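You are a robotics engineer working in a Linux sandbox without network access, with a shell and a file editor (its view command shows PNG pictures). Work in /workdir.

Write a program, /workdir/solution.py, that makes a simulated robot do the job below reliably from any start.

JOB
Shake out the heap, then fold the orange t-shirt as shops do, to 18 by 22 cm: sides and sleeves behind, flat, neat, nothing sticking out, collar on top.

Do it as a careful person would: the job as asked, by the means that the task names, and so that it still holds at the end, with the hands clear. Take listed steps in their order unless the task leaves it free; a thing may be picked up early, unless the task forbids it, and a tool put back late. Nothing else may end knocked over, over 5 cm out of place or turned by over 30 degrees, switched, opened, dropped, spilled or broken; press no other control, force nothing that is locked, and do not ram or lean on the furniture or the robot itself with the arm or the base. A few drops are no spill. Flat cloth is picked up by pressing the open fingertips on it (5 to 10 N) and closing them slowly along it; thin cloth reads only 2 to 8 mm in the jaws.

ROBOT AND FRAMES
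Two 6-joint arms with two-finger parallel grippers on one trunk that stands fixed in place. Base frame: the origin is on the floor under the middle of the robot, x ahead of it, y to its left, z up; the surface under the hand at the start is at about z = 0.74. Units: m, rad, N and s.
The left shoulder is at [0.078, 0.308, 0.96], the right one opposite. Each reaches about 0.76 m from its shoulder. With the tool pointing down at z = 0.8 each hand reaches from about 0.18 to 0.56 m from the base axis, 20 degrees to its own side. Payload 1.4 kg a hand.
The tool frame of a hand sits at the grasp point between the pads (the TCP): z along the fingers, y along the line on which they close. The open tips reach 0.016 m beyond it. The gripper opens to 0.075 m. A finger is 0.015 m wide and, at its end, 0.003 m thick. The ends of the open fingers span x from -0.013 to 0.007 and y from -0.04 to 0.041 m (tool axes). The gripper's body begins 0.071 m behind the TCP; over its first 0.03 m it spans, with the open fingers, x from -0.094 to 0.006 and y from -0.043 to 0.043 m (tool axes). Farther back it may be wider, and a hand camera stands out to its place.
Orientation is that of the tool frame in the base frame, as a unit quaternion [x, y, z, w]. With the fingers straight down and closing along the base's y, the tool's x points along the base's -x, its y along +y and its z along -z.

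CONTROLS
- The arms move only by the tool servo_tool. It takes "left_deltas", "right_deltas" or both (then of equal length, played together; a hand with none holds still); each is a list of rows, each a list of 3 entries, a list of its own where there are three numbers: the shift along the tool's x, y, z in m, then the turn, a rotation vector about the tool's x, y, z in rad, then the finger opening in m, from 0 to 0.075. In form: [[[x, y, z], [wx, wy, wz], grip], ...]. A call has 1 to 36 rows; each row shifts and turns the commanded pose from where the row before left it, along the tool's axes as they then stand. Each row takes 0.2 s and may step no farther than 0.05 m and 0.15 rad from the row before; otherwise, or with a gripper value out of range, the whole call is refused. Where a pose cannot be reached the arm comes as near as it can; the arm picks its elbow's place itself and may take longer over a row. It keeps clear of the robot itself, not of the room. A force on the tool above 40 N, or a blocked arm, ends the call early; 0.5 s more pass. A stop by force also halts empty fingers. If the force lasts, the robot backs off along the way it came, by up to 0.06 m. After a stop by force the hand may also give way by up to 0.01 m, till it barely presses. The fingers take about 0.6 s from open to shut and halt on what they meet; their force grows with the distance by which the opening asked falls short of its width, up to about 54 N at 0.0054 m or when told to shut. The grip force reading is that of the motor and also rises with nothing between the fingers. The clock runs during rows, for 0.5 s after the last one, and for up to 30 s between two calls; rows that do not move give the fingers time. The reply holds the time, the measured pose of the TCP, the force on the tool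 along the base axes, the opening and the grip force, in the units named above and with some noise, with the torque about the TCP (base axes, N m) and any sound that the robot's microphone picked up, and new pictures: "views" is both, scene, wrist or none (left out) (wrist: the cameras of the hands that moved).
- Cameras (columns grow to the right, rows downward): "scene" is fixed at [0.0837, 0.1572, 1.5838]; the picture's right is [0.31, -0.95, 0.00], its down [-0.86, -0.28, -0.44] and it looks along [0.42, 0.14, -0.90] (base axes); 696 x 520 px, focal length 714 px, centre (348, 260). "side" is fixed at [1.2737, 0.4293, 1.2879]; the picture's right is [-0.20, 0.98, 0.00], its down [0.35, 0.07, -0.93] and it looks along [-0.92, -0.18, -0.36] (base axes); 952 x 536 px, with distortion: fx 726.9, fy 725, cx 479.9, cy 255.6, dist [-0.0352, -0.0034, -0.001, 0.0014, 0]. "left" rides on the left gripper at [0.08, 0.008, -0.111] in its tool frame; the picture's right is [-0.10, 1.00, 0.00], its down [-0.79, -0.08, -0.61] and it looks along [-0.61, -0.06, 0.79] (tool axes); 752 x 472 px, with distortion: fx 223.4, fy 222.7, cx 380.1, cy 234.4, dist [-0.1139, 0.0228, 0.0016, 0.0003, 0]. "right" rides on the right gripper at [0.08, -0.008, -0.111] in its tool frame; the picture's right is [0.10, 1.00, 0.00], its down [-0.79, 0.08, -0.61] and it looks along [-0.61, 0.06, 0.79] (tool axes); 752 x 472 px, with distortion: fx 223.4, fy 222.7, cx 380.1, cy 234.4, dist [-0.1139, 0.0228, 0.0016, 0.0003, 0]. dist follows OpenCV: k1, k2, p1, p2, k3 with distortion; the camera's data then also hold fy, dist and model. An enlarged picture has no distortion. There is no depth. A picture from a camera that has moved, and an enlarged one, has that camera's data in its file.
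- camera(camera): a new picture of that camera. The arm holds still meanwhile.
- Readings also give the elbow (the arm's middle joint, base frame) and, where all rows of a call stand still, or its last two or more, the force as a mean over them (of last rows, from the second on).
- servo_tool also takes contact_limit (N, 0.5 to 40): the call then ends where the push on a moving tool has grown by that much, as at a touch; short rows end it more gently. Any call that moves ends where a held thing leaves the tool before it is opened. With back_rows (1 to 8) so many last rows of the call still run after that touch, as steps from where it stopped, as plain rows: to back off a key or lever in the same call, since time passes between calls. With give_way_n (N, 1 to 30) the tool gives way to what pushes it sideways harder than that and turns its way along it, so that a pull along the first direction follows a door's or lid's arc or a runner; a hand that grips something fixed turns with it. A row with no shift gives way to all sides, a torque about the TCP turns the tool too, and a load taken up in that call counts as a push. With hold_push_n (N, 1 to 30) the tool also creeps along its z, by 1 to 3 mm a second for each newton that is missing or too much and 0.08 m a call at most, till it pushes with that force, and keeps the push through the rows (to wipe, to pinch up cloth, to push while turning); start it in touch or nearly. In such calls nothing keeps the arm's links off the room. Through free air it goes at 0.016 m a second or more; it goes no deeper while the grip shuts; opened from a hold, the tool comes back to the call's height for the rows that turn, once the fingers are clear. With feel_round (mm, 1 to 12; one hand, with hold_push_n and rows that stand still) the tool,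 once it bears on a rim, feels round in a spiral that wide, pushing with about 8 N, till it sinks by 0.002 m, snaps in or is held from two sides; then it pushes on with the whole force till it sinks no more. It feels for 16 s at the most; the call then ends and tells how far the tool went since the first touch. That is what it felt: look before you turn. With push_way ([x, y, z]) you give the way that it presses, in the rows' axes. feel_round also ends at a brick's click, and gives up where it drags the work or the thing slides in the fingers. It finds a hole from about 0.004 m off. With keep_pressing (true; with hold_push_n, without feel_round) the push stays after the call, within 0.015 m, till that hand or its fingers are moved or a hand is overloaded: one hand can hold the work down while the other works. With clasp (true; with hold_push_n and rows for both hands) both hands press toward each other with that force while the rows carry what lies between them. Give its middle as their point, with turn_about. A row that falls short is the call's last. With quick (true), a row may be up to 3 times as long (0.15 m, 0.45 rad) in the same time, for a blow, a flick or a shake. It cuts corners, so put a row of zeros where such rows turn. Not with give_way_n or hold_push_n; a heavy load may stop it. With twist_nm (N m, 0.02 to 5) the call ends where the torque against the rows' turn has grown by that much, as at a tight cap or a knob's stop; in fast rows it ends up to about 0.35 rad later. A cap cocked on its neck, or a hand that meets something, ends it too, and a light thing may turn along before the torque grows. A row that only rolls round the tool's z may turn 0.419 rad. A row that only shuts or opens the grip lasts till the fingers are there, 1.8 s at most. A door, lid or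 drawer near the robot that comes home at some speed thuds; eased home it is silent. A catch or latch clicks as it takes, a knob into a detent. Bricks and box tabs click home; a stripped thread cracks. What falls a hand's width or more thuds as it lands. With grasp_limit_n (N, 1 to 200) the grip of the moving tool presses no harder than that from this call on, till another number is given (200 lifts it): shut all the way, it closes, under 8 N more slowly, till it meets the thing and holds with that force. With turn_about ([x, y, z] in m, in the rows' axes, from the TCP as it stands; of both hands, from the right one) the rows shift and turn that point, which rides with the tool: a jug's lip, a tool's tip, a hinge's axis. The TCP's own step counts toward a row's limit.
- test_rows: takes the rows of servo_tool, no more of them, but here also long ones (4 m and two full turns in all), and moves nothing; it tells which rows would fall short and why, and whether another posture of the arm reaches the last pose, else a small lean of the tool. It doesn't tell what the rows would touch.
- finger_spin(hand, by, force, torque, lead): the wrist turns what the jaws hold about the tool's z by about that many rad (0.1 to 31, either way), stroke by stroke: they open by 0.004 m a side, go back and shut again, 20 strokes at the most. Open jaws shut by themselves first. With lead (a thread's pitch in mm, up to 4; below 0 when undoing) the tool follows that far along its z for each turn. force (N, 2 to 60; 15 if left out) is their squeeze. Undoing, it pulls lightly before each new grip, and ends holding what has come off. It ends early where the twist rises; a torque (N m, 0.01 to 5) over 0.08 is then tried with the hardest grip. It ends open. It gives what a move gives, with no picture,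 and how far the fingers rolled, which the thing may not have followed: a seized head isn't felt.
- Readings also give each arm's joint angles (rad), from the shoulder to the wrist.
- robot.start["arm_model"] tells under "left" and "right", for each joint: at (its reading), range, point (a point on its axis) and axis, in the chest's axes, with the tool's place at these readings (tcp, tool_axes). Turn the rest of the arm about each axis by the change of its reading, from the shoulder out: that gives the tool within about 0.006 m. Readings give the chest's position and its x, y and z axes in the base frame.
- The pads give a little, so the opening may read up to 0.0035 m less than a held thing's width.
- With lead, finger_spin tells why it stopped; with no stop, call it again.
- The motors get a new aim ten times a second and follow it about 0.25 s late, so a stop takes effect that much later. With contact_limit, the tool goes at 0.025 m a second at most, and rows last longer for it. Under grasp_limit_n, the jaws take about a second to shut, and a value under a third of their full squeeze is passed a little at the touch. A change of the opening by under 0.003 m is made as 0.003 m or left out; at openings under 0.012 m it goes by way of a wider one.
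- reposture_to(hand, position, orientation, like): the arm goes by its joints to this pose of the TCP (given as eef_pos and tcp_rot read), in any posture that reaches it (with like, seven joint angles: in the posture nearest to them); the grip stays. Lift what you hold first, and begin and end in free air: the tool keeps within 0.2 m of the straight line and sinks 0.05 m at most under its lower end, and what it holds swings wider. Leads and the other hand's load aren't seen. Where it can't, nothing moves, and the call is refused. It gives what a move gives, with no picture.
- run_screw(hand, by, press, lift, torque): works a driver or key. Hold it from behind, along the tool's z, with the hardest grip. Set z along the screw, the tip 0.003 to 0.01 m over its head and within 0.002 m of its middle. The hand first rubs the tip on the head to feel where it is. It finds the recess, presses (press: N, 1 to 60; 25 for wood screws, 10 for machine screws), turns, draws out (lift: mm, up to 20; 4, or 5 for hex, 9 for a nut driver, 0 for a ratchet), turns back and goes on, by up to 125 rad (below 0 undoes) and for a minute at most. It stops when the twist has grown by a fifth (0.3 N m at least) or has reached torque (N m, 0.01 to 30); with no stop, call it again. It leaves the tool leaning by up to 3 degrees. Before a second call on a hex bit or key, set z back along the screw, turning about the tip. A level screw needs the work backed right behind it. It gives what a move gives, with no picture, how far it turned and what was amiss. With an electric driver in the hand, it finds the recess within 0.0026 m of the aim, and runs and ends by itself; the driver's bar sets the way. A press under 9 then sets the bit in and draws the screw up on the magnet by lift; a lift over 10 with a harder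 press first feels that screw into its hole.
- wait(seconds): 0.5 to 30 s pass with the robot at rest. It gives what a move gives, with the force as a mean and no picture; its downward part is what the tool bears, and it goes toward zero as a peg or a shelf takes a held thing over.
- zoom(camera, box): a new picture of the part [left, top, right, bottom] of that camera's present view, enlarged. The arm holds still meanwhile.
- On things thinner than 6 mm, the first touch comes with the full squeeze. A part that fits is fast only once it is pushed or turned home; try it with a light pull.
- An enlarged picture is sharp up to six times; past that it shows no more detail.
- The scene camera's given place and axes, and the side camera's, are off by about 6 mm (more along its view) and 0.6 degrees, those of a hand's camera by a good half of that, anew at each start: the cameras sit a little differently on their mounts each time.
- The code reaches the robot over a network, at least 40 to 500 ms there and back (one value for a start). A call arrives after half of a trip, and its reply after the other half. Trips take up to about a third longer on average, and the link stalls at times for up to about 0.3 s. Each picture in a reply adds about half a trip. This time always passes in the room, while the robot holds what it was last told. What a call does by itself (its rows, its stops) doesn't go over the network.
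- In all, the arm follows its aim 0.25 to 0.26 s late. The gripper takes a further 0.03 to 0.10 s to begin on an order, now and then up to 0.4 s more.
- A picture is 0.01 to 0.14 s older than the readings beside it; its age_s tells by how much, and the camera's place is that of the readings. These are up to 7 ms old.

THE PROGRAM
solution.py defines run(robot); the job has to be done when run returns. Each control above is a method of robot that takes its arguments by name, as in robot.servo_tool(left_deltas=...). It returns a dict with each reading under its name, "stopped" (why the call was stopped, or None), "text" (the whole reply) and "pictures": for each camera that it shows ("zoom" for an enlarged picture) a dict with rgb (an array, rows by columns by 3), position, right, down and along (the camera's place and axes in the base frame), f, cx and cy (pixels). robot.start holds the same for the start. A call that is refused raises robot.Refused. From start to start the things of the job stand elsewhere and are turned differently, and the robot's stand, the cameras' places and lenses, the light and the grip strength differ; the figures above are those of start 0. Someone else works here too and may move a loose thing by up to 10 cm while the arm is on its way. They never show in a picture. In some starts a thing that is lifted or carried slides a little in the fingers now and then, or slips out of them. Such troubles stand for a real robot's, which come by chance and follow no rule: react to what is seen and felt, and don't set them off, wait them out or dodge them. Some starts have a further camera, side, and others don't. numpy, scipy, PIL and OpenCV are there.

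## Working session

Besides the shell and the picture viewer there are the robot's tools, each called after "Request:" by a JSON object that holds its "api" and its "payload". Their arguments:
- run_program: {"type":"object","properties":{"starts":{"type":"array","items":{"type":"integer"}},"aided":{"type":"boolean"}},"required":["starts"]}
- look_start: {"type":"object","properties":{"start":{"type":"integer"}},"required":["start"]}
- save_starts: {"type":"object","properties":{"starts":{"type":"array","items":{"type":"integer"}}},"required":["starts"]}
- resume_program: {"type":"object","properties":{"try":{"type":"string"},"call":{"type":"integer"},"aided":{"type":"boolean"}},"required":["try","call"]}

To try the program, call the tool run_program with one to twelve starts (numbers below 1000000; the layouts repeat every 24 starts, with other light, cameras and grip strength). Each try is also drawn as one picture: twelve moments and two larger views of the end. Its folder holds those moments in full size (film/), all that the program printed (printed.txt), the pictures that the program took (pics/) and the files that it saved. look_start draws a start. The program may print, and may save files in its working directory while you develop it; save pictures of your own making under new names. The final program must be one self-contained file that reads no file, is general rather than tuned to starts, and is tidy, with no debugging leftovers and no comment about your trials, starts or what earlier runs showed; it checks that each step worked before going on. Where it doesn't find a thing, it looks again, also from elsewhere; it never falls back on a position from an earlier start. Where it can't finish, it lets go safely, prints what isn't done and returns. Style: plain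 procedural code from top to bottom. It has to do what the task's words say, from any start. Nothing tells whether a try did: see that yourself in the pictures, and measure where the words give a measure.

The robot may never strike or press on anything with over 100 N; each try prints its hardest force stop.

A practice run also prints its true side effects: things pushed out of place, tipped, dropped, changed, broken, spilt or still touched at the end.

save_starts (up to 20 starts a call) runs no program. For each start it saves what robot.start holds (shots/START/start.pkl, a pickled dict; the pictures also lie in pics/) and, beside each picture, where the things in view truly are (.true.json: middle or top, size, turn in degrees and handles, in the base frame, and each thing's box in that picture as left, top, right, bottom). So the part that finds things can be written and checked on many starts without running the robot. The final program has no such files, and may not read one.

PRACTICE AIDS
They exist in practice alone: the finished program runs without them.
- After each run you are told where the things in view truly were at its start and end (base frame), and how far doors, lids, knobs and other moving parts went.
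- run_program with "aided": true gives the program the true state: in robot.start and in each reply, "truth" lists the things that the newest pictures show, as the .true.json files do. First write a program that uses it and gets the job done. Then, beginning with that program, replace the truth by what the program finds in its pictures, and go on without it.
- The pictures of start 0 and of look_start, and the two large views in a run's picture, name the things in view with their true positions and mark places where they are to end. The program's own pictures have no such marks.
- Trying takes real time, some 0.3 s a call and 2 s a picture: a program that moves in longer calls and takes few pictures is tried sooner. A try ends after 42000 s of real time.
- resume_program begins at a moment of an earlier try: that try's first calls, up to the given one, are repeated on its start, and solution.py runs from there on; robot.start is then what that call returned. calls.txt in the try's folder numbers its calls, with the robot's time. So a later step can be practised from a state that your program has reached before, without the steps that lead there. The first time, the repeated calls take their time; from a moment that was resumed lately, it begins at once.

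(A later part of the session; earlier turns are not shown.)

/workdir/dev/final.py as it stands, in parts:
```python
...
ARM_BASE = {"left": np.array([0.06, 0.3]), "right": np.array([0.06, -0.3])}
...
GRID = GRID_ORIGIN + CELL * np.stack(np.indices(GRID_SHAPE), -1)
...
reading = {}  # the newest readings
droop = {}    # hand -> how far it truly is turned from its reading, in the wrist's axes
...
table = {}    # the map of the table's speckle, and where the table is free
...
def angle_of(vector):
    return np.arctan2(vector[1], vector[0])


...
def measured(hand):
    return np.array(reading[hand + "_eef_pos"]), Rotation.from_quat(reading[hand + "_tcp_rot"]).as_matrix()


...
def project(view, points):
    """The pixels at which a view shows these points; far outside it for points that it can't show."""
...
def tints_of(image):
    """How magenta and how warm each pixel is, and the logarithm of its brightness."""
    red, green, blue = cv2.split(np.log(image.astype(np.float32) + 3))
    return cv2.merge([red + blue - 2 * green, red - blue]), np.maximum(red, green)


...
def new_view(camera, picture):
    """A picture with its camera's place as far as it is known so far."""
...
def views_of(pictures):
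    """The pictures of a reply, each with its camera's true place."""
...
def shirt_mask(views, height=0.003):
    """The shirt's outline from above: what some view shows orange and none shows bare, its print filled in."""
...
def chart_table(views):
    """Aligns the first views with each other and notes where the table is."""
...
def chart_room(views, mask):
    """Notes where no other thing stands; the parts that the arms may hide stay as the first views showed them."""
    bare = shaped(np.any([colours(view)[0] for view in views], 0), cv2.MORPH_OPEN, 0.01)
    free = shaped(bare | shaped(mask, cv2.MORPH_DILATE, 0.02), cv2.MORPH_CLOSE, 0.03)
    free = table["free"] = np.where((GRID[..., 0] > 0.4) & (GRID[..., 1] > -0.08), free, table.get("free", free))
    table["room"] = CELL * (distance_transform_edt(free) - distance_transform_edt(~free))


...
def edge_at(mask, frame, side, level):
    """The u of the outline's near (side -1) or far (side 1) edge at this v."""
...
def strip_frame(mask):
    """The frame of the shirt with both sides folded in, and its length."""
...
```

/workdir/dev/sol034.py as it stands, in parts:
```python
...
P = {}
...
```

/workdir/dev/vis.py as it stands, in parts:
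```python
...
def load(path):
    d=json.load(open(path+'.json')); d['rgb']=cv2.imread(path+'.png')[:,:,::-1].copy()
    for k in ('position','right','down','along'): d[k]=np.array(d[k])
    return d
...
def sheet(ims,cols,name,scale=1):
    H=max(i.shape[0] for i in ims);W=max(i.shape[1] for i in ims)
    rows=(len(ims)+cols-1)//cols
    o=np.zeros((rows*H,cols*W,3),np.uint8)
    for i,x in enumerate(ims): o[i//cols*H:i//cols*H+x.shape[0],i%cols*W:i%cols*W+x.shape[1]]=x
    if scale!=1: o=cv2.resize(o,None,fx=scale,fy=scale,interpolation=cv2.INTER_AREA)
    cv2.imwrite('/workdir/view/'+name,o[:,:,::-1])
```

View /workdir/view/a.png

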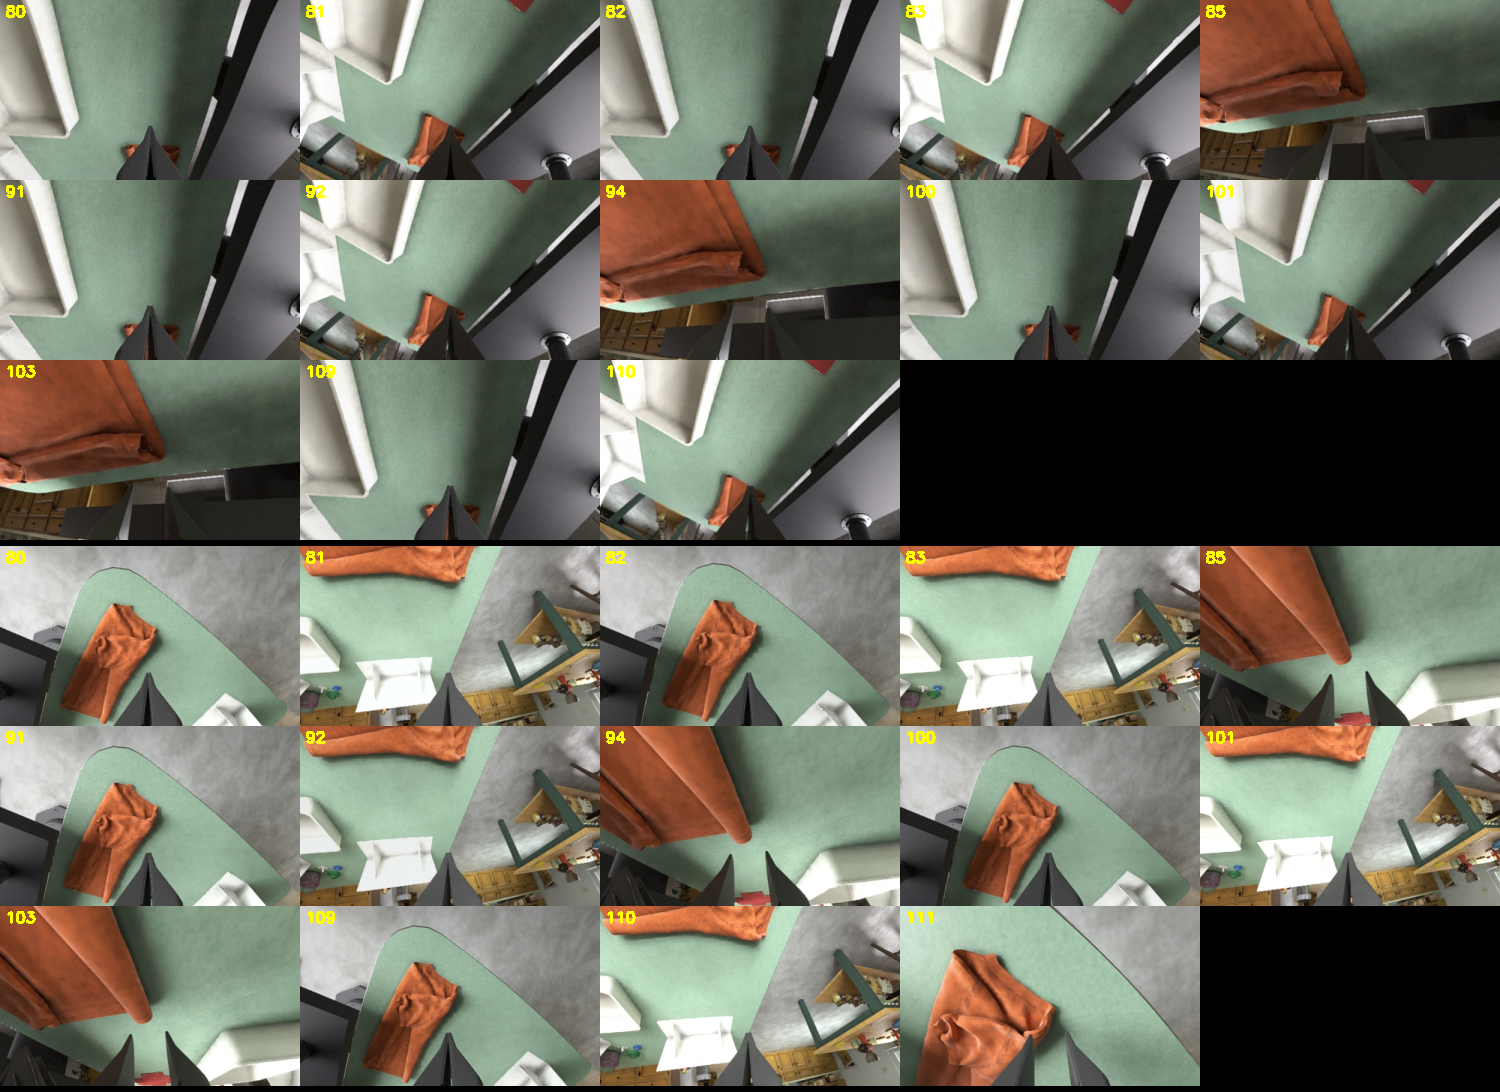

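```bash
cd /workdir/dev; cat snaps.py; cat ../runs/034_start160/log.txt | cut -c1-250; cat build.py; cat edit.py
```

```text
"""usage: snaps.py out cols scale runglob tagregex [box x0 x1 y0 y1]"""
import sys,glob,re,pickle,cv2,numpy as np,core
from cl import load
from vis import sheet
def records(run):
    R=load(run+'/views.pkl')
    for r in R: r['run']=run
    return R
def views(r): return [dict(v,rgb=cv2.imdecode(v['rgb'],1)) for v in r['views']]
def mask(r): return None if r['mask'] is None else np.unpackbits(r['mask'])[:400*660].reshape(400,660)>0
def draw(r,box=(0.1,0.76,-0.3,0.78),res=0.002,m=None,marks=None,text=''):
    X,Y=np.meshgrid(np.arange(box[1],box[0],-res),np.arange(box[3],box[2],-res),indexing='ij'); P=np.dstack([X,Y,X*0+0.744]); num=0; den=1e-9
    for v in views(r):
        im=cv2.remap(v['rgb'],core.project(v,P).astype(np.float32),None,cv2.INTER_LINEAR)
        t,l=core.tints_of(cv2.GaussianBlur(im,(0,0),0.7)); t=t-v['table_tint']; good=((abs(t[...,0])<0.15)&(abs(t[...,1])<0.3)|(t[...,1]>0.55))&(l>3.3)
        h=v['position'][2]-0.74; px=(np.sum((P[...,:2]-v['position'][:2])**2,-1)+h*h)/h/v['f']
        w=(good+0.002*(im.sum(2)>0))*(0.002/px)**4*(0.5 if v['camera']=='scene' else 1); num=num+im*w[...,None]; den=den+w[...,None]
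    im=np.ascontiguousarray((num/den).astype(np.uint8)); pix=lambda p:np.round(np.stack([box[3]-p[...,1],box[1]-p[...,0]],-1)/res).astype(np.int32)
    m=mask(r) if m is None else m
    if m is not None:
        for c in cv2.findContours(m.astype(np.uint8),cv2.RETR_LIST,cv2.CHAIN_APPROX_NONE)[0]: cv2.polylines(im,[pix(core.GRID[c[:,0,1],c[:,0,0]])],True,(255,255,255),1)
    for k,p in enumerate(r['marks'] if marks is None else marks): cv2.circle(im,tuple(map(int,pix(np.array(p[:2])))),3,[(0,0,255),(255,0,255),(0,255,255),(255,255,0),(0,0,0),(255,255,255)][k%6],-1)
    o=f" o{r['truth']['lies_open']} z{r['truth']['top_z']}" if r['truth'] else ''
    cv2.putText(im,f"{r['run'].split('start')[1]} {r['n']} {r['tag']}{o} {text}",(3,16),0,0.55,(255,255,0),2); return im
if __name__=='__main__':
    box=tuple(map(float,sys.argv[6:10])) or (0.1,0.76,-0.3,0.78); ims=[]
    for run in sorted(glob.glob(sys.argv[4] if sys.argv[4][0]=='/' else '/workdir/runs/'+sys.argv[4])):
        ims+=[draw(r,box,0.002/float(sys.argv[3])) for r in records(run) if re.search(sys.argv[5],r['tag'])]
    sheet(ims,int(sys.argv[2]),sys.argv[1],1)
[2 t4.9] survey [528, 489, 337, 461, 548, 455, 404] {'left': array([-0.292, -0.193], dtype=float32), 'right': array([-0.306, -0.077], dtype=float32), 'scene': array([-0.262, -0.073], dtype=float32)}
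[3 t9.4]   pinch left [0.522 0.161] moved [ 4. -4.] agreed 61.0 shift [ 4.916  5.061 -7.304]
[4 t12.5]   closed left bite 0.028 head 7 tilt 0.12 off 0 lag [ 2.495  2.64  12.544] 5.5 w 0.0021 44.0
[7 t20.6] ends look [0, 90, 81] area 0.0483 open 0.34 top 0.823 [0.385 0.249 0.742 0.446 0.172 0.741 0.383 0.001 0.742 0.442 0.336 0.741 0.534 0.13  0.742]
[8 t23.2]   pinch left [0.439 0.365] moved [-2.  -0.8] agreed 100.0 shift [ 5.337  5.486 -6.888]
[8 t23.2]   pinch right [ 0.4   -0.008] moved [ 0.  -0.4] agreed 97.0 shift [-6.695 -2.462 -1.881]
[9 t26.6]   closed left bite 0.028 head 4 tilt 0.04 off 0 lag [ 2.469 -0.878  8.085] 3.6 w 0.0023 53.6
[9 t26.6]   closed right bite 0.028 head -6 tilt 0.04 off 0 lag [ 2.318  7.868 18.721] 6.2 w 0.0023 53.9
[10 t30.2]   stretch 0.3387 0.3423
[11 t31.0]   stretch 0.3707 0.3697
[12 t31.8]   stretch 0.4027 0.4013
[13 t32.6]   stretch 0.4347 0.4317
[14 t33.4]   stretch 0.4667 0.4598
[15 t34.4]   stretch 0.4987 0.4814
[17 t37.5]   settled pair open 0.22 top 1.183 [ 0.311  0.256  0.879  0.287 -0.043  0.899  0.348 -0.115  1.152  0.341  0.361  1.152  0.359  0.126  1.06 ]
[18 t40.3] pair [(3, 0.025), (2, 0.033)] 0.4814 open 0.45 top 0.866 [ 0.295  0.264  0.742  0.304 -0.044  0.747  0.473 -0.117  0.84   0.464  0.357  0.847  0.471  0.124  0.752]
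[20 t44.3]   pinch left [0.292 0.249] moved [-2.368 -0.088] agreed 23.0 shift [-0.785  2.411 -5.92 ]
[20 t44.3]   pinch right [0.3   0.034] moved [-4.302 -0.16 ] agreed 8.0 shift [ 4.448 -8.623 -6.835]
[21 t47.9]   closed left bite 0.028 head -88 tilt 0.28 off 0 lag [13.513  0.414  7.1  ] 6.1 w 0.0023 54.2
[21 t47.9]   closed right bite 0.028 head 92 tilt 0.28 off 0 lag [ 8.676  8.049 15.219] 6.1 w 0.0021 54.4
[22 t51.0]   stretch 0.21 0.2103
[23 t51.7]   stretch 0.242 0.2366
[24 t52.5]   stretch 0.274 0.2544
[26 t55.5]   settled hem open 0.12 top 1.272 [ 0.323  0.269  1.253  0.31   0.007  1.194  0.343 -0.039  0.89   0.328  0.274  0.915  0.316  0.136  0.831]
[27 t58.7] hem [(0, 0.016), (1, 0.063)] 0.2544 open 0.55 top 0.96 [ 0.495  0.261  0.948  0.469  0.012  0.904  0.317 -0.089  0.741  0.333  0.284  0.743  0.232  0.121  0.742]
[29 t62.8]   pinch left [0.237 0.066] moved [-1.235 -0.675] agreed 31.0 shift [ 5.262  4.225 -6.685]
[30 t65.8]   closed left bite 0.028 head -36 tilt 0.28 off 0 lag [1.075 1.744 9.03 ] 4.3 w 0.0029 54.1
[31 t67.2] place [0.31 0.13] 89.9544 0.0001
[32 t70.8]   stretch 0.3511 0.3501
[33 t71.6]   stretch 0.3831 0.3792
[34 t72.4]   stretch 0.4151 0.4066
[35 t73.4]   stretch 0.4471 0.4254
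[37 t76.7]   settled long open 0.22 top 1.281 [0.467 0.208 0.952 0.363 0.11  1.131 0.384 0.444 1.092 0.433 0.513 0.99  0.407 0.536 1.251]
[37 t76.7] spread 0.4254
[38 t81.7] laid 0.4254 [('left', array([0.257, 0.573, 0.762]), 0.0029), ('right', array([0.229, 0.165, 0.772]), 0.0021)] open 0.65 top 0.767 [0.444 0.156 0.756 0.201 0.168 0.764 0.352 0.414 0.741 0.527 0.484 0.743 0.282 0.581 0.748]
[41 t86.3] flat look [106, 69, 0, 113, 81] area 0.1034 open 0.68 top 0.767 [0.443 0.161 0.755 0.183 0.184 0.75  0.352 0.416 0.741 0.526 0.485 0.742 0.288 0.582 0.742]
[41 t86.3] fit 0.0034 [0.302 0.149] 91 face_up False [0, 0, 0, 0, 0] true -1.0
[41 t86.3]   profile [-0.003  0.435] [-0.111 -0.087 -0.076 -0.07  -0.059 -0.051 -0.044  0.153  0.157  0.158  0.156  0.197  0.236  0.166]
[42 t89.4]   pinch left [0.392 0.561] moved [-0.85  -1.543] agreed 39.0 shift [ 5.352 -1.908 -7.283]
[42 t89.4]   pinch right [0.396 0.158] moved [ 0.    -0.029] agreed 34.0 shift [-4.368 -5.405 -8.287]
[43 t93.1]   closed left bite 0.028 head -29 tilt 0.04 off 3 lag [1.735 0.689 9.575] 5.4 w 0.0023 44.9
[43 t93.1]   closed right bite 0.036 head 1 tilt 0.6 off 0 lag [ 9.941 14.574 25.202] 3.5 w 0.0026 53.7
[43 t93.1]   T holds [array([0.08 , 0.385]), array([0.095, 0.044])] edge 0.1548
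[43 t93.1] place [0.31 0.13] 89.9544 0.0001
[44 t96.5]   stretch 0.3625 0.3592
[45 t97.3]   stretch 0.3945 0.3795
[47 t100.6]   settled turn open 0.26 top 1.189 [0.431 0.142 1.181 0.362 0.113 0.918 0.349 0.429 0.823 0.451 0.469 1.053 0.369 0.53  1.067]
[47 t100.6] spread 0.3795
[48 t105.6] laid 0.3795 [('left', array([0.234, 0.529, 0.765]), 0.0021), ('right', array([0.236, 0.167, 0.772]), 0.0026)] open 0.7 top 0.773 [0.258 0.149 0.762 0.446 0.131 0.742 0.523 0.464 0.749 0.376 0.467 0.752 0.274 0.552 0.744]
[51 t114.8] flat look [100, 65, 0, 114, 85] area 0.1104 open 0.73 top 0.765 [0.259 0.168 0.757 0.418 0.148 0.742 0.525 0.467 0.747 0.369 0.498 0.751 0.29  0.585 0.742]
[51 t114.8] fit 0.003 [0.271 0.155] 85 face_up True [0, 152, 41, 0, 38] true 1.0
[51 t114.8]   profile [0.001 0.437] [-0.083 -0.084 -0.083 -0.085 -0.087 -0.09  -0.092  0.155  0.156  0.155  0.154  0.198  0.235  0.16 ]
[52 t117.7]   pinch left [0.398 0.555] moved [-0.959 -1.42 ] agreed 48.0 shift [ 4.514 -2.421 -7.003]
[52 t117.7]   pinch right [0.367 0.153] moved [-0.088 -1.086] agreed 56.0 shift [-3.869 -6.352 -7.708]
[53 t121.4]   closed left bite 0.028 head -34 tilt 0.04 off 3 lag [1.129 0.46  9.787] 4.9 w 0.0021 54.0
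[53 t121.4]   closed right bite 0.036 head -5 tilt 0.52 off 0 lag [ 9.224 14.194 24.113] 2.7 w 0.0029 53.7
[53 t121.4]   T holds [array([0.079, 0.383]), array([0.095, 0.041])] edge 0.1545
[53 t121.4] place [0.33 0.13] 89.9544 0.0001
[54 t125.0]   stretch 0.3624 0.3577
[55 t125.8]   stretch 0.3944 0.3824
[57 t129.1]   settled turn open 0.22 top 1.171 [0.377 0.127 0.905 0.432 0.133 1.151 0.471 0.445 1.062 0.341 0.443 0.814 0.388 0.544 1.051]
[57 t129.1] spread 0.3824
[58 t133.8] laid 0.3824 [('left', array([0.251, 0.533, 0.764]), 0.0021), ('right', array([0.259, 0.161, 0.769]), 0.0026)] open 0.74 top 0.763 [0.488 0.141 0.742 0.292 0.141 0.752 0.394 0.47  0.754 0.569 0.472 0.743 0.325 0.553 0.742]
[61 t138.4] flat look [81, 73, 0, 99, 111] area 0.1161 open 0.76 top 0.764 [0.487 0.143 0.742 0.3   0.133 0.747 0.39  0.47  0.755 0.566 0.471 0.743 0.326 0.557 0.742]
[61 t138.4] fit 0.0038 [0.354 0.133] 94 face_up False [0, 0, 0, 0, 0] true -1.0
[61 t138.4]   profile [0.001 0.432] [-0.107 -0.105 -0.1   -0.098 -0.095 -0.092 -0.091  0.154  0.158  0.159  0.151  0.203  0.24   0.166]
[62 t141.6]   pinch left [0.574 0.466] moved [-2.   1.6] agreed 80.0 shift [ 0.91  10.02  -6.473]
[63 t144.7]   closed left bite 0.028 head 91 tilt 0.36 off 0 lag [ 1.515  2.444 16.808] 4.4 w 0.0018 54.2
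[67 t153.1] far look [111, 77, 0, 116, 95] area 0.0759 open 0.5 top 0.772 [0.416 0.134 0.751 0.301 0.137 0.747 0.374 0.463 0.763 0.264 0.454 0.764 0.337 0.556 0.742]
[67 t153.1]   profile [0.    0.429] [-0.089 -0.088 -0.087 -0.086 -0.084 -0.081 -0.082  0.109  0.102  0.093  0.089  0.086  0.083  0.086]
[68 t155.7]   pinch left [0.442 0.168] moved [-3.922 -0.079] agreed 52.0 shift [ 0.218  2.097 -6.747]
[69 t158.8]   closed left bite 0.028 head -89 tilt 0.28 off 0 lag [ 1.017 -0.558 12.181] 6.6 w 0.0047 54.2
[73 t166.3] strip look [108, 83, 0, 115, 95] area 0.0735 open 0.48 top 0.772 [0.366 0.143 0.748 0.309 0.134 0.747 0.375 0.462 0.762 0.265 0.45  0.765 0.337 0.556 0.742]
[73 t166.3]   profile [-0.003  0.429] [-0.082 -0.083 -0.084 -0.083 -0.082 -0.082 -0.081  0.082  0.086  0.094  0.091  0.089  0.084  0.085]
[73 t166.3] strip [0.336 0.136] 91 0.4286 0.1753
[75 t169.9]   pinch left [0.416 0.16 ] moved [-0.214 -0.004] agreed 48.0 shift [-0.931  0.314 -6.335]
[75 t169.9]   pinch right [0.254 0.154] moved [-0.13  -0.003] agreed 25.0 shift [  9.194 -11.723 -11.233]
[76 t173.4]   closed left bite 0.028 head -89 tilt 0.52 off 0 lag [-0.472 -3.94  15.862] 9.1 w 0.0031 53.7
[76 t173.4]   closed right bite 0.028 head 91 tilt 0.52 off 0 lag [10.86  15.447 21.917] 4.0 w 0.0031 43.7
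[79 t179.4] drag look [74, 71] area 0.0733 open 0.49 top 0.771 [ 0.352 -0.134  0.753  0.289 -0.129  0.747  0.376  0.191  0.762  0.264  0.184  0.765  0.342  0.287  0.742]
[79 t179.4]   profile [-0.004  0.427] [-0.084 -0.087 -0.086 -0.084 -0.082 -0.081 -0.081  0.083  0.087  0.09   0.09   0.086  0.083  0.083]
[79 t179.4] strip [ 0.318 -0.13 ] 88 0.425 0.1742
[81 t182.6]   pinch left [0.41  0.272] moved [-10.057   0.28 ] agreed 66.0 shift [-3.203 -2.688 -5.643]
[81 t182.6]   pinch right [0.25  0.268] moved [-13.728   0.383] agreed 0.0 shift [1.41 0.93 0.  ]
[82 t185.9]   closed left bite 0.028 head -92 tilt 0.52 off 0 lag [-2.882 -1.928 11.123] 9.5 w 0.0031 54.2
[82 t185.9]   closed right bite 0.028 head 88 tilt 0.52 off 0 lag [12.559 22.306 39.507] 5.9 w 0.0021 54.0
[82 t185.9]   held [array([0.042, 0.404]), array([-0.065,  0.396])]
[85 t193.7] half look [78, 102] area 0.0338 open 0.25 top 0.813 [ 0.344 -0.114  0.754  0.272 -0.106  0.747  0.369 -0.023  0.755  0.256 -0.027  0.751  0.34   0.014  0.766]
[85 t193.7]   print [('right', 0, 0), ('left', 61, 244)]
[85 t193.7]   fold 0.2237 -0.0078 bottom 0.0175
[86 t198.0]   shift right [ 0.005 -0.011 -0.008] 49.0
[86 t198.0]   shift left [ 0.005  0.001 -0.007] 46.0
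[87 t199.9]   pinned 0.1 [(array([0.314, 0.079, 0.761]), [-0.5, 2.3, 5.2]), (array([0.312, 0.055, 0.782]), [1.0, 3.4, -0.1])] open 0.25 top 0.813 [ 0.344 -0.114  0.754  0.272 -0.106  0.747  0.368 -0.023  0.755  0.255 -0.027  0.751  0.339  0.012  0.76
[90 t205.9] end look [83, 106] area 0.0341 open 0.26 top 0.791 [ 0.343 -0.116  0.752  0.271 -0.109  0.746  0.367 -0.028  0.756  0.256 -0.03   0.751  0.334 -0.122  0.748]
[90 t205.9]   print [('right', 335, 0), ('left', 263, 87)]
[90 t205.9] END [0.181 0.22 ] 0.9485 True v 0.0093 0.2216 open 0.26 top 0.791 [ 0.343 -0.116  0.752  0.271 -0.109  0.746  0.367 -0.028  0.756  0.256 -0.03   0.751  0.334 -0.122  0.748] [[0.405, 0.066, 0.751], [0.236, 0.089, 0.754], [0.22, -0.11, 0.75
"""Builds the tidy program from the development files."""
import re,sys
src=''.join(open(f).read() for f in ('core.py','hands.py','job.py'))
out=[]
for line in src.split('\n'):
    if line.rstrip().endswith('#dev') or re.match(r'\s*(note|snap|stage|profile)\(',line): continue
    out.append(re.sub(r'; note\(.*$','',line))
open(sys.argv[1],'w').write('\n'.join(out))
def sub(path, pairs):
    s=open(path).read()
    for a,b in pairs:
        assert s.count(a)==1,(path,a,s.count(a))
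        s=s.replace(a,b)
    open(path,'w').write(s)
def between(path,a,b,new):
    s=open(path).read(); assert s.count(a)==1,(a,s.count(a)); i=s.index(a); j=s.index(b,i) if b else len(s)
    open(path,'w').write(s[:i]+new+s[j:])
```

```bash
cd /workdir/dev; sed -n '/^# -* folding/,$p' job.py
```

```text
# ---------------------------------------------------------------- folding

LANE = 0.333  # the x of the line along which both hands reach the strip's sides
FAR_CREASE = 0.072  # the far side is folded over the near one, and bulges out more
PACKET = np.array([0.18, 0.22])


def hem_grip(mask, frame, across, bite=0.036):
    """A grip of the hem at this u. The hem is open, and one of its layers may lie set back, so the bite is long."""
    return grip(placed(frame, (across, end_at(mask, frame, -1, across))), -frame[1][1], 0.0, edge_near, bite=bite)


def beyond_right_hand(point):
    return np.linalg.norm(point - ARM_BASE["right"]) > 0.588


def turn_over(robot, mask, frame, last):
    """Lifts the shirt by the line of its far crease, shakes it and lays it down on its other face. The side beyond
    the crease comes to lie on top."""
    stage('turn')
    outward = SHOULDER_OUT @ frame[1]
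    shoulder = edge_near(mask, placed(frame, (0.097, 0.415)), outward)
    pinch(robot, {"left": grip(shoulder, outward, -0.5, edge_near), "right": hem_grip(mask, frame, 0.095)})
    frame = lay_place(0.33, (-CREASE, 0)) if last else lay_place(0.31, (CREASE, 0))
    shake_and_lay(robot, frame, dict.fromkeys(HANDS, CREASE), span(), -0.4)


def frame_by_fold(mask, frame):
    """The frame in which the near fold and the hem lie where they should."""
    low, high = (placed(frame, (edge_at(mask, frame, -1, level), level)) for level in (0.07, 0.35))
    frame = frame_at(low, angle_of(high - low))
    return placed(frame, (HALF_WIDTH, end_at(mask, frame, -1, HALF_WIDTH))), frame[1]


def lay_face_down(robot):
    """Turns the open shirt over till it lies flat on its face, its near side folded in; gives its outline and frame."""
    face_up, turns = False, 0
    for _ in range(7):
        stage('flat')
        mask, views = find_shirt(robot)
        frame, misfit = fit_far_side(mask)
        face_up = face_up or shows_chest(views, mask)
        note('fit', misfit, frame[0], round(np.degrees(angle_of(frame[1][1]))), 'face_up', face_up, [int((print_colours(view, mask) & ~hidden(view)).sum()) for view in views], 'true', true_face_up())
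        profile(mask, frame)
        if misfit > 0.0135 or abs(frame[1][1, 0]) > 0.42:
            break
        askew = max(abs(edge_at(mask, frame, -1, level) + HALF_WIDTH) for level in (0.07, 0.35))
        if turns and not face_up and misfit < 0.008 and askew < 0.018 + 0.004 * turns:
            return mask, frame_by_fold(mask, frame)
        if beyond_right_hand(hem_grip(mask, frame, 0.095)["point"]):
            nudge(robot, hem_grip(mask, frame, 0.02), np.array([0.28, 0.14]) - frame[0])
        else:
            turn_over(robot, mask, frame, face_up)
            face_up, turns = not face_up, turns + 1
    raise Disarray("the shirt doesn't come to lie flat")


def fold_over(robot, frame, wish, along):
    """The left hand takes a point of the far side over its crease, and this much along it."""
    start, orientation = pinch(robot, {"left": wish})["left"]
    u, v = local(frame, start)
    carry_over(robot, start, orientation, placed(frame, (min(2 * FAR_CREASE - u, u - 0.022), v + along)))


def fold_sides(robot):
    """Lays the shirt on its face, the near side folded in, and takes the far side over: first by its sleeve, then by
    the hem's corner."""
    mask, frame = lay_face_down(robot)
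    stage('far')
    across, along = frame[1]
    tip = corner_of(mask, frame, SLEEVE_TIP, np.array([1, 0.15]))
    fold_over(robot, frame, grip(tip, unit(across + 0.15 * along), 1.0, inward=-across, aside=-0.004 * along), -0.005)
    mask, _ = find_shirt(robot)
    profile(mask, frame)
    stage('tuck')
    edge = edge_at(mask, frame, 1, 0.03)
    if edge > HALF_WIDTH + 0.013:
        corner = placed(frame, (edge, end_at(mask, frame, -1, edge - 0.025) + 0.025))
        fold_over(robot, frame, grip(corner, across, -1.57, edge_near, tilt=0.25), 0.0)


def strip_frame(mask):
    """The frame of the shirt with both sides folded in, and its length."""
    frame = frame_at((0, 0), np.pi / 2)
    for _ in range(2):
        levels = local(frame, GRID[mask])[:, 1]
        low, high = (placed(frame, ((edge_at(mask, frame, -1, level) + edge_at(mask, frame, 1, level)) / 2, level))
                     for level in (levels.min() + 0.07, levels.max() - 0.08))
        frame = frame_at(low, angle_of(high - low))
    bottom, top = end_at(mask, frame, -1, 0), max(end_at(mask, frame, 1, across) for across in (-0.05, 0.05))
    width = np.ptp(np.percentile(local(frame, GRID[mask])[:, 0], (0.3, 99.7)))
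    profile(mask, (placed(frame, (0, bottom)), frame[1]))
    note('strip', placed(frame, (0, bottom)), round(np.degrees(angle_of(frame[1][1]))), top - bottom, width)
    if not (0.38 < top - bottom < 0.46 and width < 0.225):
        raise Disarray("the sides don't lie folded in")
    return (placed(frame, (0, bottom)), frame[1]), top - bottom


def side_grip(mask, frame, side, end, inset):
    """A grip of the strip's near (side -1) or far (side 1) edge, this far from its hem (end -1) or top (end 1).
    The hand leans away from the one on the other side."""
    level = end_at(mask, frame, end, side * 0.065) - end * inset
    point = placed(frame, (edge_at(mask, frame, side, level), level))
    return grip(point, side * frame[1][0], -1.3 * side, edge_near, tilt=0.55)


def pinch_both_sides(robot, mask, frame, end, inset):
    grips = {"left": side_grip(mask, frame, 1, end, inset), "right": side_grip(mask, frame, -1, end, inset)}
    move(robot, {hand: to((grips[hand]["point"][0], *aim[hand][0][1:])) for hand in HANDS}, **BRISK)
    return pinch(robot, grips)


def draw_by_hem(robot, mask, frame):
    """Draws the strip to the right; the left hand, reaching across, falls a little behind."""
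    stage('drag')
    held = pinch_both_sides(robot, mask, frame, -1, 0.02)
    goal = frame_at((LANE - 0.008, -0.14), 1.47)
    spots = {hand: local(frame, held[hand][0]) for hand in HANDS}
    spots = {hand: np.array([np.sign(u) * max(abs(u) + 0.015, 0.068), v]) for hand, (u, v) in spots.items()}
    arrivals = stances_for({hand: (placed(goal, spots[hand]), goal[1][0], heading, 0.55)
                            for hand, heading in zip(HANDS, (-1.3, 1.3))})
    move(robot, {hand: tips_at(hand, placed(frame, spots[hand] - (0, 0.025)), 0.028, held[hand][1]) for hand in HANDS},
         *({hand: tips_at(hand, placed(goal, spots[hand] - (0, on)), height, arrivals[hand]) for hand in HANDS}
           for on, height in ((-0.025, 0.028), (0, 0.01))), step=0.035)
    check_hold(HANDS)
    let_go(robot, HANDS)


def bring_into_reach(robot):
    """Moves the strip to where both hands reach its shoulders; gives its outline, frame and length."""
    stage('strip')
    mask, _ = find_shirt(robot)
    for _ in range(6):
        frame, length = strip_frame(mask)
        x, y = placed(frame, (0, length))
        if y > 0.32 and (frame[0][0] < 0.303 or beyond_right_hand(placed(frame, (-HALF_WIDTH, 0)))):
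            goal = np.array([LANE - 0.008, min(frame[0][1] - 0.02, 0.2)])
            nudge(robot, hem_grip(mask, frame, 0.0, 0.028), goal - frame[0])
            mask, _ = find_shirt(robot)
            continue
        if y > 0.32:
            draw_by_hem(robot, mask, frame)
        elif abs(x - LANE) > 0.021:
            nudge(robot, side_grip(mask, frame, 1, 1, 0.03), np.array([LANE - x, 0.008]))
        else:
            return mask, frame, length
        mask, _ = find_shirt(robot, MIDDLE_VIEW)
    raise Setback("the shirt doesn't come within reach")


def fold_in_half(robot):
    """Takes both shoulders over toward the hem, and gives the strip's frame. The hands stop short of the hem, for the
    pinched end comes down turned back."""
    mask, frame, length = bring_into_reach(robot)
    stage('half')
    held = pinch_both_sides(robot, mask, frame, 1, 0.018)
    note('  held', [local(frame, held[h][0]) for h in HANDS])
    ways = []
    for angle in np.linspace(0.55, np.pi, 8):
        share = angle / np.pi
        ways.append({})
        for hand, side in zip(HANDS, (1, -1)):
            u, v = local(frame, held[hand][0])
            radius = v - length / 2
            spot = (u + 0.018 * side - 0.008 * share, length / 2 + radius * np.cos(angle) + 0.11 * share)
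            height = 0.6 * radius * np.sin(angle) + 0.035 * share
            ways[-1][hand] = tips_at(hand, placed(frame, spot), height, held[hand][1])
    move(robot, *ways, step=0.035)
    check_hold(HANDS)
    let_go(robot, HANDS)
    return frame


def look_at_packet(robot):
    """The outline of the shirt that is folded in half, and whether the yellow under its collar lies free."""
    mask, views = look(robot, MIDDLE_VIEW)
    if not is_shirt(mask):
        raise Disarray("the shirt is not where it was folded")
    mask = hull_of(shirt_mask(views, 0.015))
    snap(views, mask, truth(), '.packet'); note('  print', [(view['camera'], *map(int, print_colours(view, mask).sum((1, 2)))) for view in views])
    return mask, any(print_colours(view, mask)[0].sum() > 180 for view in views if view["camera"] == "right")


def unroll_collar(robot, mask, frame):
    """The left hand pins the fold down, and the right one strokes the turned-back collar over the hem."""
    stage('unroll')
    fold = end_at(mask, frame, 1, 0)
    middle = (edge_at(mask, frame, -1, fold - 0.04) + edge_at(mask, frame, 1, fold - 0.04)) / 2
    note('  fold', fold, middle, 'bottom', end_at(mask, frame, -1, 0))
    across, along = frame[1]
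    pinning, stroking = turn(-0.7 * at(across, 0)) @ facing(angle_of(across)), facing(angle_of(along), 0.45)

    def both(pin, stroke):
        """Aims for the fingertips, each given by how far it is beyond the fold and how high."""
        return {"left": tips_at("left", placed(frame, (middle, fold + pin[0])), pin[1], pinning, 0.0),
                "right": tips_at("right", placed(frame, (middle, fold + stroke[0])), stroke[1], stroking, 0.07)}

    shift.update({hand: np.zeros(3) for hand in HANDS})
    ways = both((0.14, 0.16), (-0.08, 0.16)), both((0.08, 0.09), (-0.05, 0.09)), both((0, 0.065), (-0.04, 0.07))
    for view in views_of(move(robot, *ways, both((-0.005, 0.06), (-0.04, 0.07)), views="wrist")):
        hand = view["camera"]
        shift[hand] = view["error"][3:] + (measured(hand)[0] - aim[hand][0]) * (0.8, 0.5, 0.5)
        note('  shift', hand, shift[hand], view['agreed'])
    pin, unloaded = (-0.02, -0.007), reading["right_ft_force"][2]
    move(robot, both((-0.02, 0.03), (-0.035, 0.07)), both((-0.02, 0), (-0.022, 0.065)),
         *(both(pin, stroke) for stroke in ((-0.022, 0.045), (-0.034, 0.025), (-0.049, 0.015))), step=0.03)
    note('  pinned', unloaded, [(measured(h)[0], reading[h + '_ft_force']) for h in HANDS], told())
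    height = 0.024 if reading["right_ft_force"][2] - unloaded > 3 else 0.016  # pressing would drag the whole packet
    move(robot, both(pin, (-0.06, height)), both(pin, (-0.105, height)), both(pin, (-0.24, 0.018)), step=0.023)
    move(robot, {hand: above(hand, 0.06) for hand in HANDS})


def bring_collar_on_top(robot, frame):
    """Strokes the collar over till the chest lies free."""
    mask, _ = look_at_packet(robot)
    for _ in range(3):
        unroll_collar(robot, mask, frame)
        stage('end')
        mask, unrolled = look_at_packet(robot)
        if unrolled:
            return
    raise Disarray("the collar doesn't come to lie on top")


def pat_flat(robot, frame):
    """The right hand pats both sides of the packet down, from the collar to the fold."""
    mask, _ = look_at_packet(robot)
    note('  before pats', told())
    fold, stance = end_at(mask, frame, 1, 0), facing(angle_of(frame[1][1]), 0.2)
    ways = [{"left": to(aim["left"][0] + (0, 0.11, 0))}]
    for side, level in product((-1, 1), fold - np.linspace(0.175, 0.03, 5)):
        spot = placed(frame, (edge_at(mask, frame, side, level) - 0.03 * side, level))
        low = -press_depth("right", spot)
        ways += [{"right": tips_at("right", spot, height, stance, 0.025)}
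                 for height in (0.075, 0.035, 0.005, low, low, 0.025, 0.07)]
    move(robot, *ways, lag=0.06)


def measure_packet(robot):
    """The packet's width and length, if it is a neat rectangle of the right size with its chest up."""
    mask, unrolled = look_at_packet(robot)
    size = np.sort(cv2.minAreaRect(np.argwhere(mask).astype(np.float32))[1]) * CELL
    note('END', size, mask.sum() * CELL ** 2 / size.prod(), unrolled, told(), DEV.get('truth', {}).get('corners'))
    if not unrolled or max(abs(size - PACKET)) > 0.021 or mask.sum() * CELL ** 2 < 0.87 * size.prod():
        raise Disarray("the packet is not neat, or at %.2f by %.2f m not of the right size" % tuple(size))
    return size


# ---------------------------------------------------------------- the whole job

PATIENCE = 750  # s, after which no new attempt is begun


def withdraw(robot, hands):
    """Lets go, and takes one hand after the other up and out of the way; a hand that is held up steps aside first."""
    for hand in hands:
        side = 1 if hand == "left" else -1
        for dodge in np.array([(0, 0, 0), (-0.06, 0.03, 0.02), (0, 0.08, 0.02), (0.06, 0.04, 0.05)]) * (1, side, 1):
            try:
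                move(robot, {hand: to(aim[hand][0] + dodge, None, 0.03)})
                move(robot, {hand: drawn_back(hand, 0.9)}, {hand: to(aim[hand][0] + (0, 0.1 * side, 0.17))},
                     {hand: PARKED[hand]})
                renew_aims([hand], 0.011)
                break
            except Setback:
                note('WITHDRAW held up', hand)
                continue


def carriers():
    """The hands that hold the shirt up."""
    return [hand for hand in HANDS if holds_cloth(hand) and aim[hand][0][2] > 0.85]


def set_down(robot):
    """Lowers the shirt onto the table if a hand has it, and takes both hands away."""
    if carriers():
        with suppress(Setback):
            move(robot, {hand: to((LANE, aim[hand][0][1], TABLE + 0.09)) for hand in carriers()})
    withdraw(robot, HANDS)


def persist(robot, step, *arguments):
    """Does a step, and tries it again after a setback that leaves the shirt lying in order."""
    for tries_left in (2, 1, 0):
        try:
            return step(robot, *arguments)
        except Setback as setback:
            if isinstance(setback, Disarray) or carriers() or not tries_left:
                raise
            note('SETBACK (step)', setback)
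            withdraw(robot, HANDS)


def take_up_anew(robot, attempt):
    """Gets the shirt into both hands again after a setback, if it can by the far sleeve, or else by another end."""
    holder = max(carriers(), key=lambda hand: aim[hand][0][2], default=None)
    withdraw(robot, [hand for hand in HANDS if hand != holder])
    if holder is None:
        holder, way = "left", direction((1.6, 0.5, 0.5, 1.0, 2.2)[attempt % 5])
        pinch(robot, {holder: grip(*tip_of(find_shirt(robot)[0], way), -0.3)})
    take_trailing_end(robot, holder)


def run(robot):
    robot = Logged(robot)  #dev
    stage('survey')
    first_views = begin(robot)
    for attempt in range(12):
        try:
            undone = "shaking the shirt out and folding it"
            if "room" in table:
                take_up_anew(robot, attempt)
            else:
                take_heap(robot, survey(robot, first_views))
            spread_out(robot)
            undone = "folding the shirt"
            persist(robot, fold_sides)
            frame = persist(robot, fold_in_half)
            persist(robot, bring_collar_on_top, frame)
            persist(robot, pat_flat, frame)
            print("The shirt is shaken out and folded to %.3f by %.3f m." % tuple(persist(robot, measure_packet)))
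            return
        except Cap: return  #dev
        except Setback as setback:
            note('SETBACK', setback)
            stage('setback')
            trouble = str(setback)
            if reading["t"] > PATIENCE:
                break
    set_down(robot)
    print("Not done: %s, for %s." % (undone, trouble))
```

```bash
cd /workdir/dev; cat > replay.py <<'EOF'
"""Aligns the pictures of a tidy run offline; saves views per picture number."""
import sys, glob, pickle, numpy as np, cv2, importlib.util
from scipy.spatial.transform import Rotation as Rot
from vis import load
spec=importlib.util.spec_from_file_location('S','/workdir/dev/final.py'); S=importlib.util.module_from_spec(spec); spec.loader.exec_module(S)
run=sys.argv[1]
groups={}
for p in sorted(glob.glob('/workdir/runs/%s/pics/*.png'%run)):
    n,cam=p.split('/')[-1][:-4].split('_')
    if cam!='side': groups.setdefault(int(n),{})[cam]=p[:-4]
def pose(cam,pic):
    s=1 if cam=='left' else -1
    A=np.array([[-0.10*s,1,0],[-0.79,-0.08*s,-0.61],[-0.61,-0.06*s,0.79]]).T
    U,_,V=np.linalg.svd(A); A=U@V
    W=np.array([pic[k] for k in ('right','down','along')]).T
    R=Rot.from_matrix(W@A.T).as_matrix(); p=pic['position']-R@[0.08,0.008*s,-0.111]
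    S.reading[cam+'_eef_pos']=p; S.reading[cam+'_tcp_rot']=Rot.from_matrix(R).as_quat()
    S.reading[cam+'_elbow']=np.r_[S.ARM_BASE[cam]*0.55+p[:2]*0.45,1.2]
for h in S.HANDS: S.droop[h]=np.zeros(3)
out={}; first=[]
for n,g in sorted(groups.items()):
    pics={c:load(p) for c,p in g.items()}
    for c in pics:
        if c in S.HANDS: pose(c,pics[c])
    if n<=2:
        first+=[S.new_view(c,p) for c,p in pics.items() if n==2 or c!='scene']
        if n==2:
            S.chart_table(first); S.chart_room(first,S.shirt_mask(first))
        continue
    views=S.views_of(pics)
    out[n]=[dict(v,rgb=None,path=g[v['camera']]) for v in views]
    if 'scene' in g and abs(S.measured('left')[0][2]-1.15)<0.03: S.chart_room(views,S.shirt_mask(views))
pickle.dump((out,{k:S.table[k] for k in ('top','room','free')}),open('/workdir/dev/rp_%s.pkl'%run,'wb'))
EOF
nproc; time (ls ../runs | grep ^038 | OMP_NUM_THREADS=1 xargs -P 4 -n 1 python replay.py); ls -la rp_*
```

```text
2
-rw-r--r-- 1 agent agent 2942155 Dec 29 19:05 rp_038_start172.pkl
-rw-r--r-- 1 agent agent 2831951 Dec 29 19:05 rp_038_start173.pkl
-rw-r--r-- 1 agent agent 2878240 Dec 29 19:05 rp_038_start174.pkl
-rw-r--r-- 1 agent agent 2822938 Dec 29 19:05 rp_038_start175.pkl
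-rw-r--r-- 1 agent agent 3308996 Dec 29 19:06 rp_038_start176.pkl
-rw-r--r-- 1 agent agent 2828813 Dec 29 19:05 rp_038_start177.pkl
-rw-r--r-- 1 agent agent 2831951 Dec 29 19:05 rp_038_start178.pkl
-rw-r--r-- 1 agent agent 2831951 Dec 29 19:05 rp_038_start179.pkl
-rw-r--r-- 1 agent agent 2831951 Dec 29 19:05 rp_038_start180.pkl
-rw-r--r-- 1 agent agent 2834943 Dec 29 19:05 rp_038_start181.pkl
-rw-r--r-- 1 agent agent 3049548 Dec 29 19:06 rp_038_start182.pkl
-rw-r--r-- 1 agent agent 2838229 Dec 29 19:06 rp_038_start183.pkl
real	1m29.377s
user	2m47.517s
sys	0m6.487s
```

```bash
cd /workdir/dev; cat > rp.py <<'EOF'
import sys, glob, pickle, numpy as np, cv2, importlib.util
from vis import sheet
spec=importlib.util.spec_from_file_location('S','/workdir/dev/final.py'); S=importlib.util.module_from_spec(spec); spec.loader.exec_module(S)
def opened(run):
    out,t=pickle.load(open('/workdir/dev/rp_%s.pkl'%run,'rb')); S.table.update(t); return out
def full(vs): return [dict(v,rgb=cv2.imread(v['path']+'.png')[:,:,::-1].copy()) for v in vs]
def middle_views(out):
    return [n for n,vs in out.items() if len(vs)==2 and all(v['camera']!='scene' and v['pivot'][2]>0.95 for v in vs) and abs([v for v in vs if v['camera']=='left'][0]['pivot'][1]-0.24)<0.03]
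def rect(v,box,res=0.001,z=0.75):
    X,Y=np.meshgrid(np.arange(box[1],box[0],-res),np.arange(box[3],box[2],-res),indexing='ij'); P=np.dstack([X,Y,X*0+z])
    return cv2.remap(v['rgb'],S.project(v,P).astype(np.float32),None,cv2.INTER_LINEAR)
def blend(vs,box,res=0.001,z=0.75):
    X,Y=np.meshgrid(np.arange(box[1],box[0],-res),np.arange(box[3],box[2],-res),indexing='ij'); P=np.dstack([X,Y,X*0+z]); num=0; den=1e-9
    for v in vs:
        im=rect(v,box,res,z)
        t,l=S.tints_of(cv2.GaussianBlur(im,(0,0),0.7)); t=t-v['table_tint']; good=((abs(t[...,0])<0.15)&(abs(t[...,1])<0.3)|(t[...,1]>0.55))&(l>3.3)
        h=v['position'][2]-0.74; px=(np.sum((P[...,:2]-v['position'][:2])**2,-1)+h*h)/h/v['f']
        w=(good+0.002*(im.sum(2)>0))*(0.002/px)**6*(0.5 if v['camera']=='scene' else 1); num=num+im*w[...,None]; den=den+w[...,None]
    return np.ascontiguousarray((num/den).astype(np.uint8))
def label(im,t):
    im=np.ascontiguousarray(im); cv2.putText(im,t,(3,16),0,0.55,(255,255,0),2); return im
EOF
cat > t20.py <<'EOF'
from rp import *
ims=[]
for s in map(int,sys.argv[1:]):
    out=opened('038_start%d'%s); N=middle_views(out)
    # last strip view
    strips=[n for n in N if np.ptp(S.GRID[S.shirt_mask(full(out[n]))][:,1])>0.36]
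    n0=strips[-1]; later=[n for n in N if n>n0]
    print(s,strips,later)
    vs=full(out[n0]); m=S.shirt_mask(vs); f,L=S.strip_frame(m)
    prof=np.array([[S.edge_at(m,f,side,v) for v in np.linspace(0.02,L-0.05,7)] for side in (-1,1)])
    print(np.round(prof*1000).astype(int), round(L,3), np.round(np.degrees(S.angle_of(f[1][1]))))
    row=[label(blend(vs,(0.2,0.46,-0.19,0.33),z=0.746),'%d %d'%(s,n0))]
    for n in (later[0],later[1],later[-1]):
        row.append(label(rect([v for v in full(out[n]) if v['camera']=='right'][0],(0.2,0.46,-0.19,0.14),z=0.755),str(n)))
    ims.append(np.hstack(row))
sheet(ims,1,'a.png',1)
EOF
python t20.py 172 173 174 175 176 177
```

```text
172 [165] [172, 178, 179, 184]
[[-89 -89 -87 -83 -79 -80 -77]
 [ 89  89  93  88  83  79  77]] 0.418 92.0
173 [99] [106, 112, 113, 118]
[[-81 -87 -86 -85 -84 -83 -79]
 [ 79  87  87  85  82  79  80]] 0.425 91.0
174 [114, 119] [127, 132, 134, 139]
[[-91 -93 -90 -89 -87 -83 -80]
 [ 93  95  92  83  81  84  76]] 0.432 91.0
175 [85, 91] [99, 105, 106, 113, 118]
[[-92 -91 -85 -83 -81 -83 -81]
 [ 92  94  94  92  89  85  79]] 0.415 88.0
176 [83, 404] [410, 415, 416, 421]
[[-81 -86 -85 -82 -81 -80 -77]
 [ 84  88  89  88  83  80  77]] 0.423 91.0
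177 [98] [105, 111, 112, 117]
[[-81 -87 -85 -84 -84 -86 -86]
 [ 83  87  91  91  90  88  86]] 0.43 90.0
```

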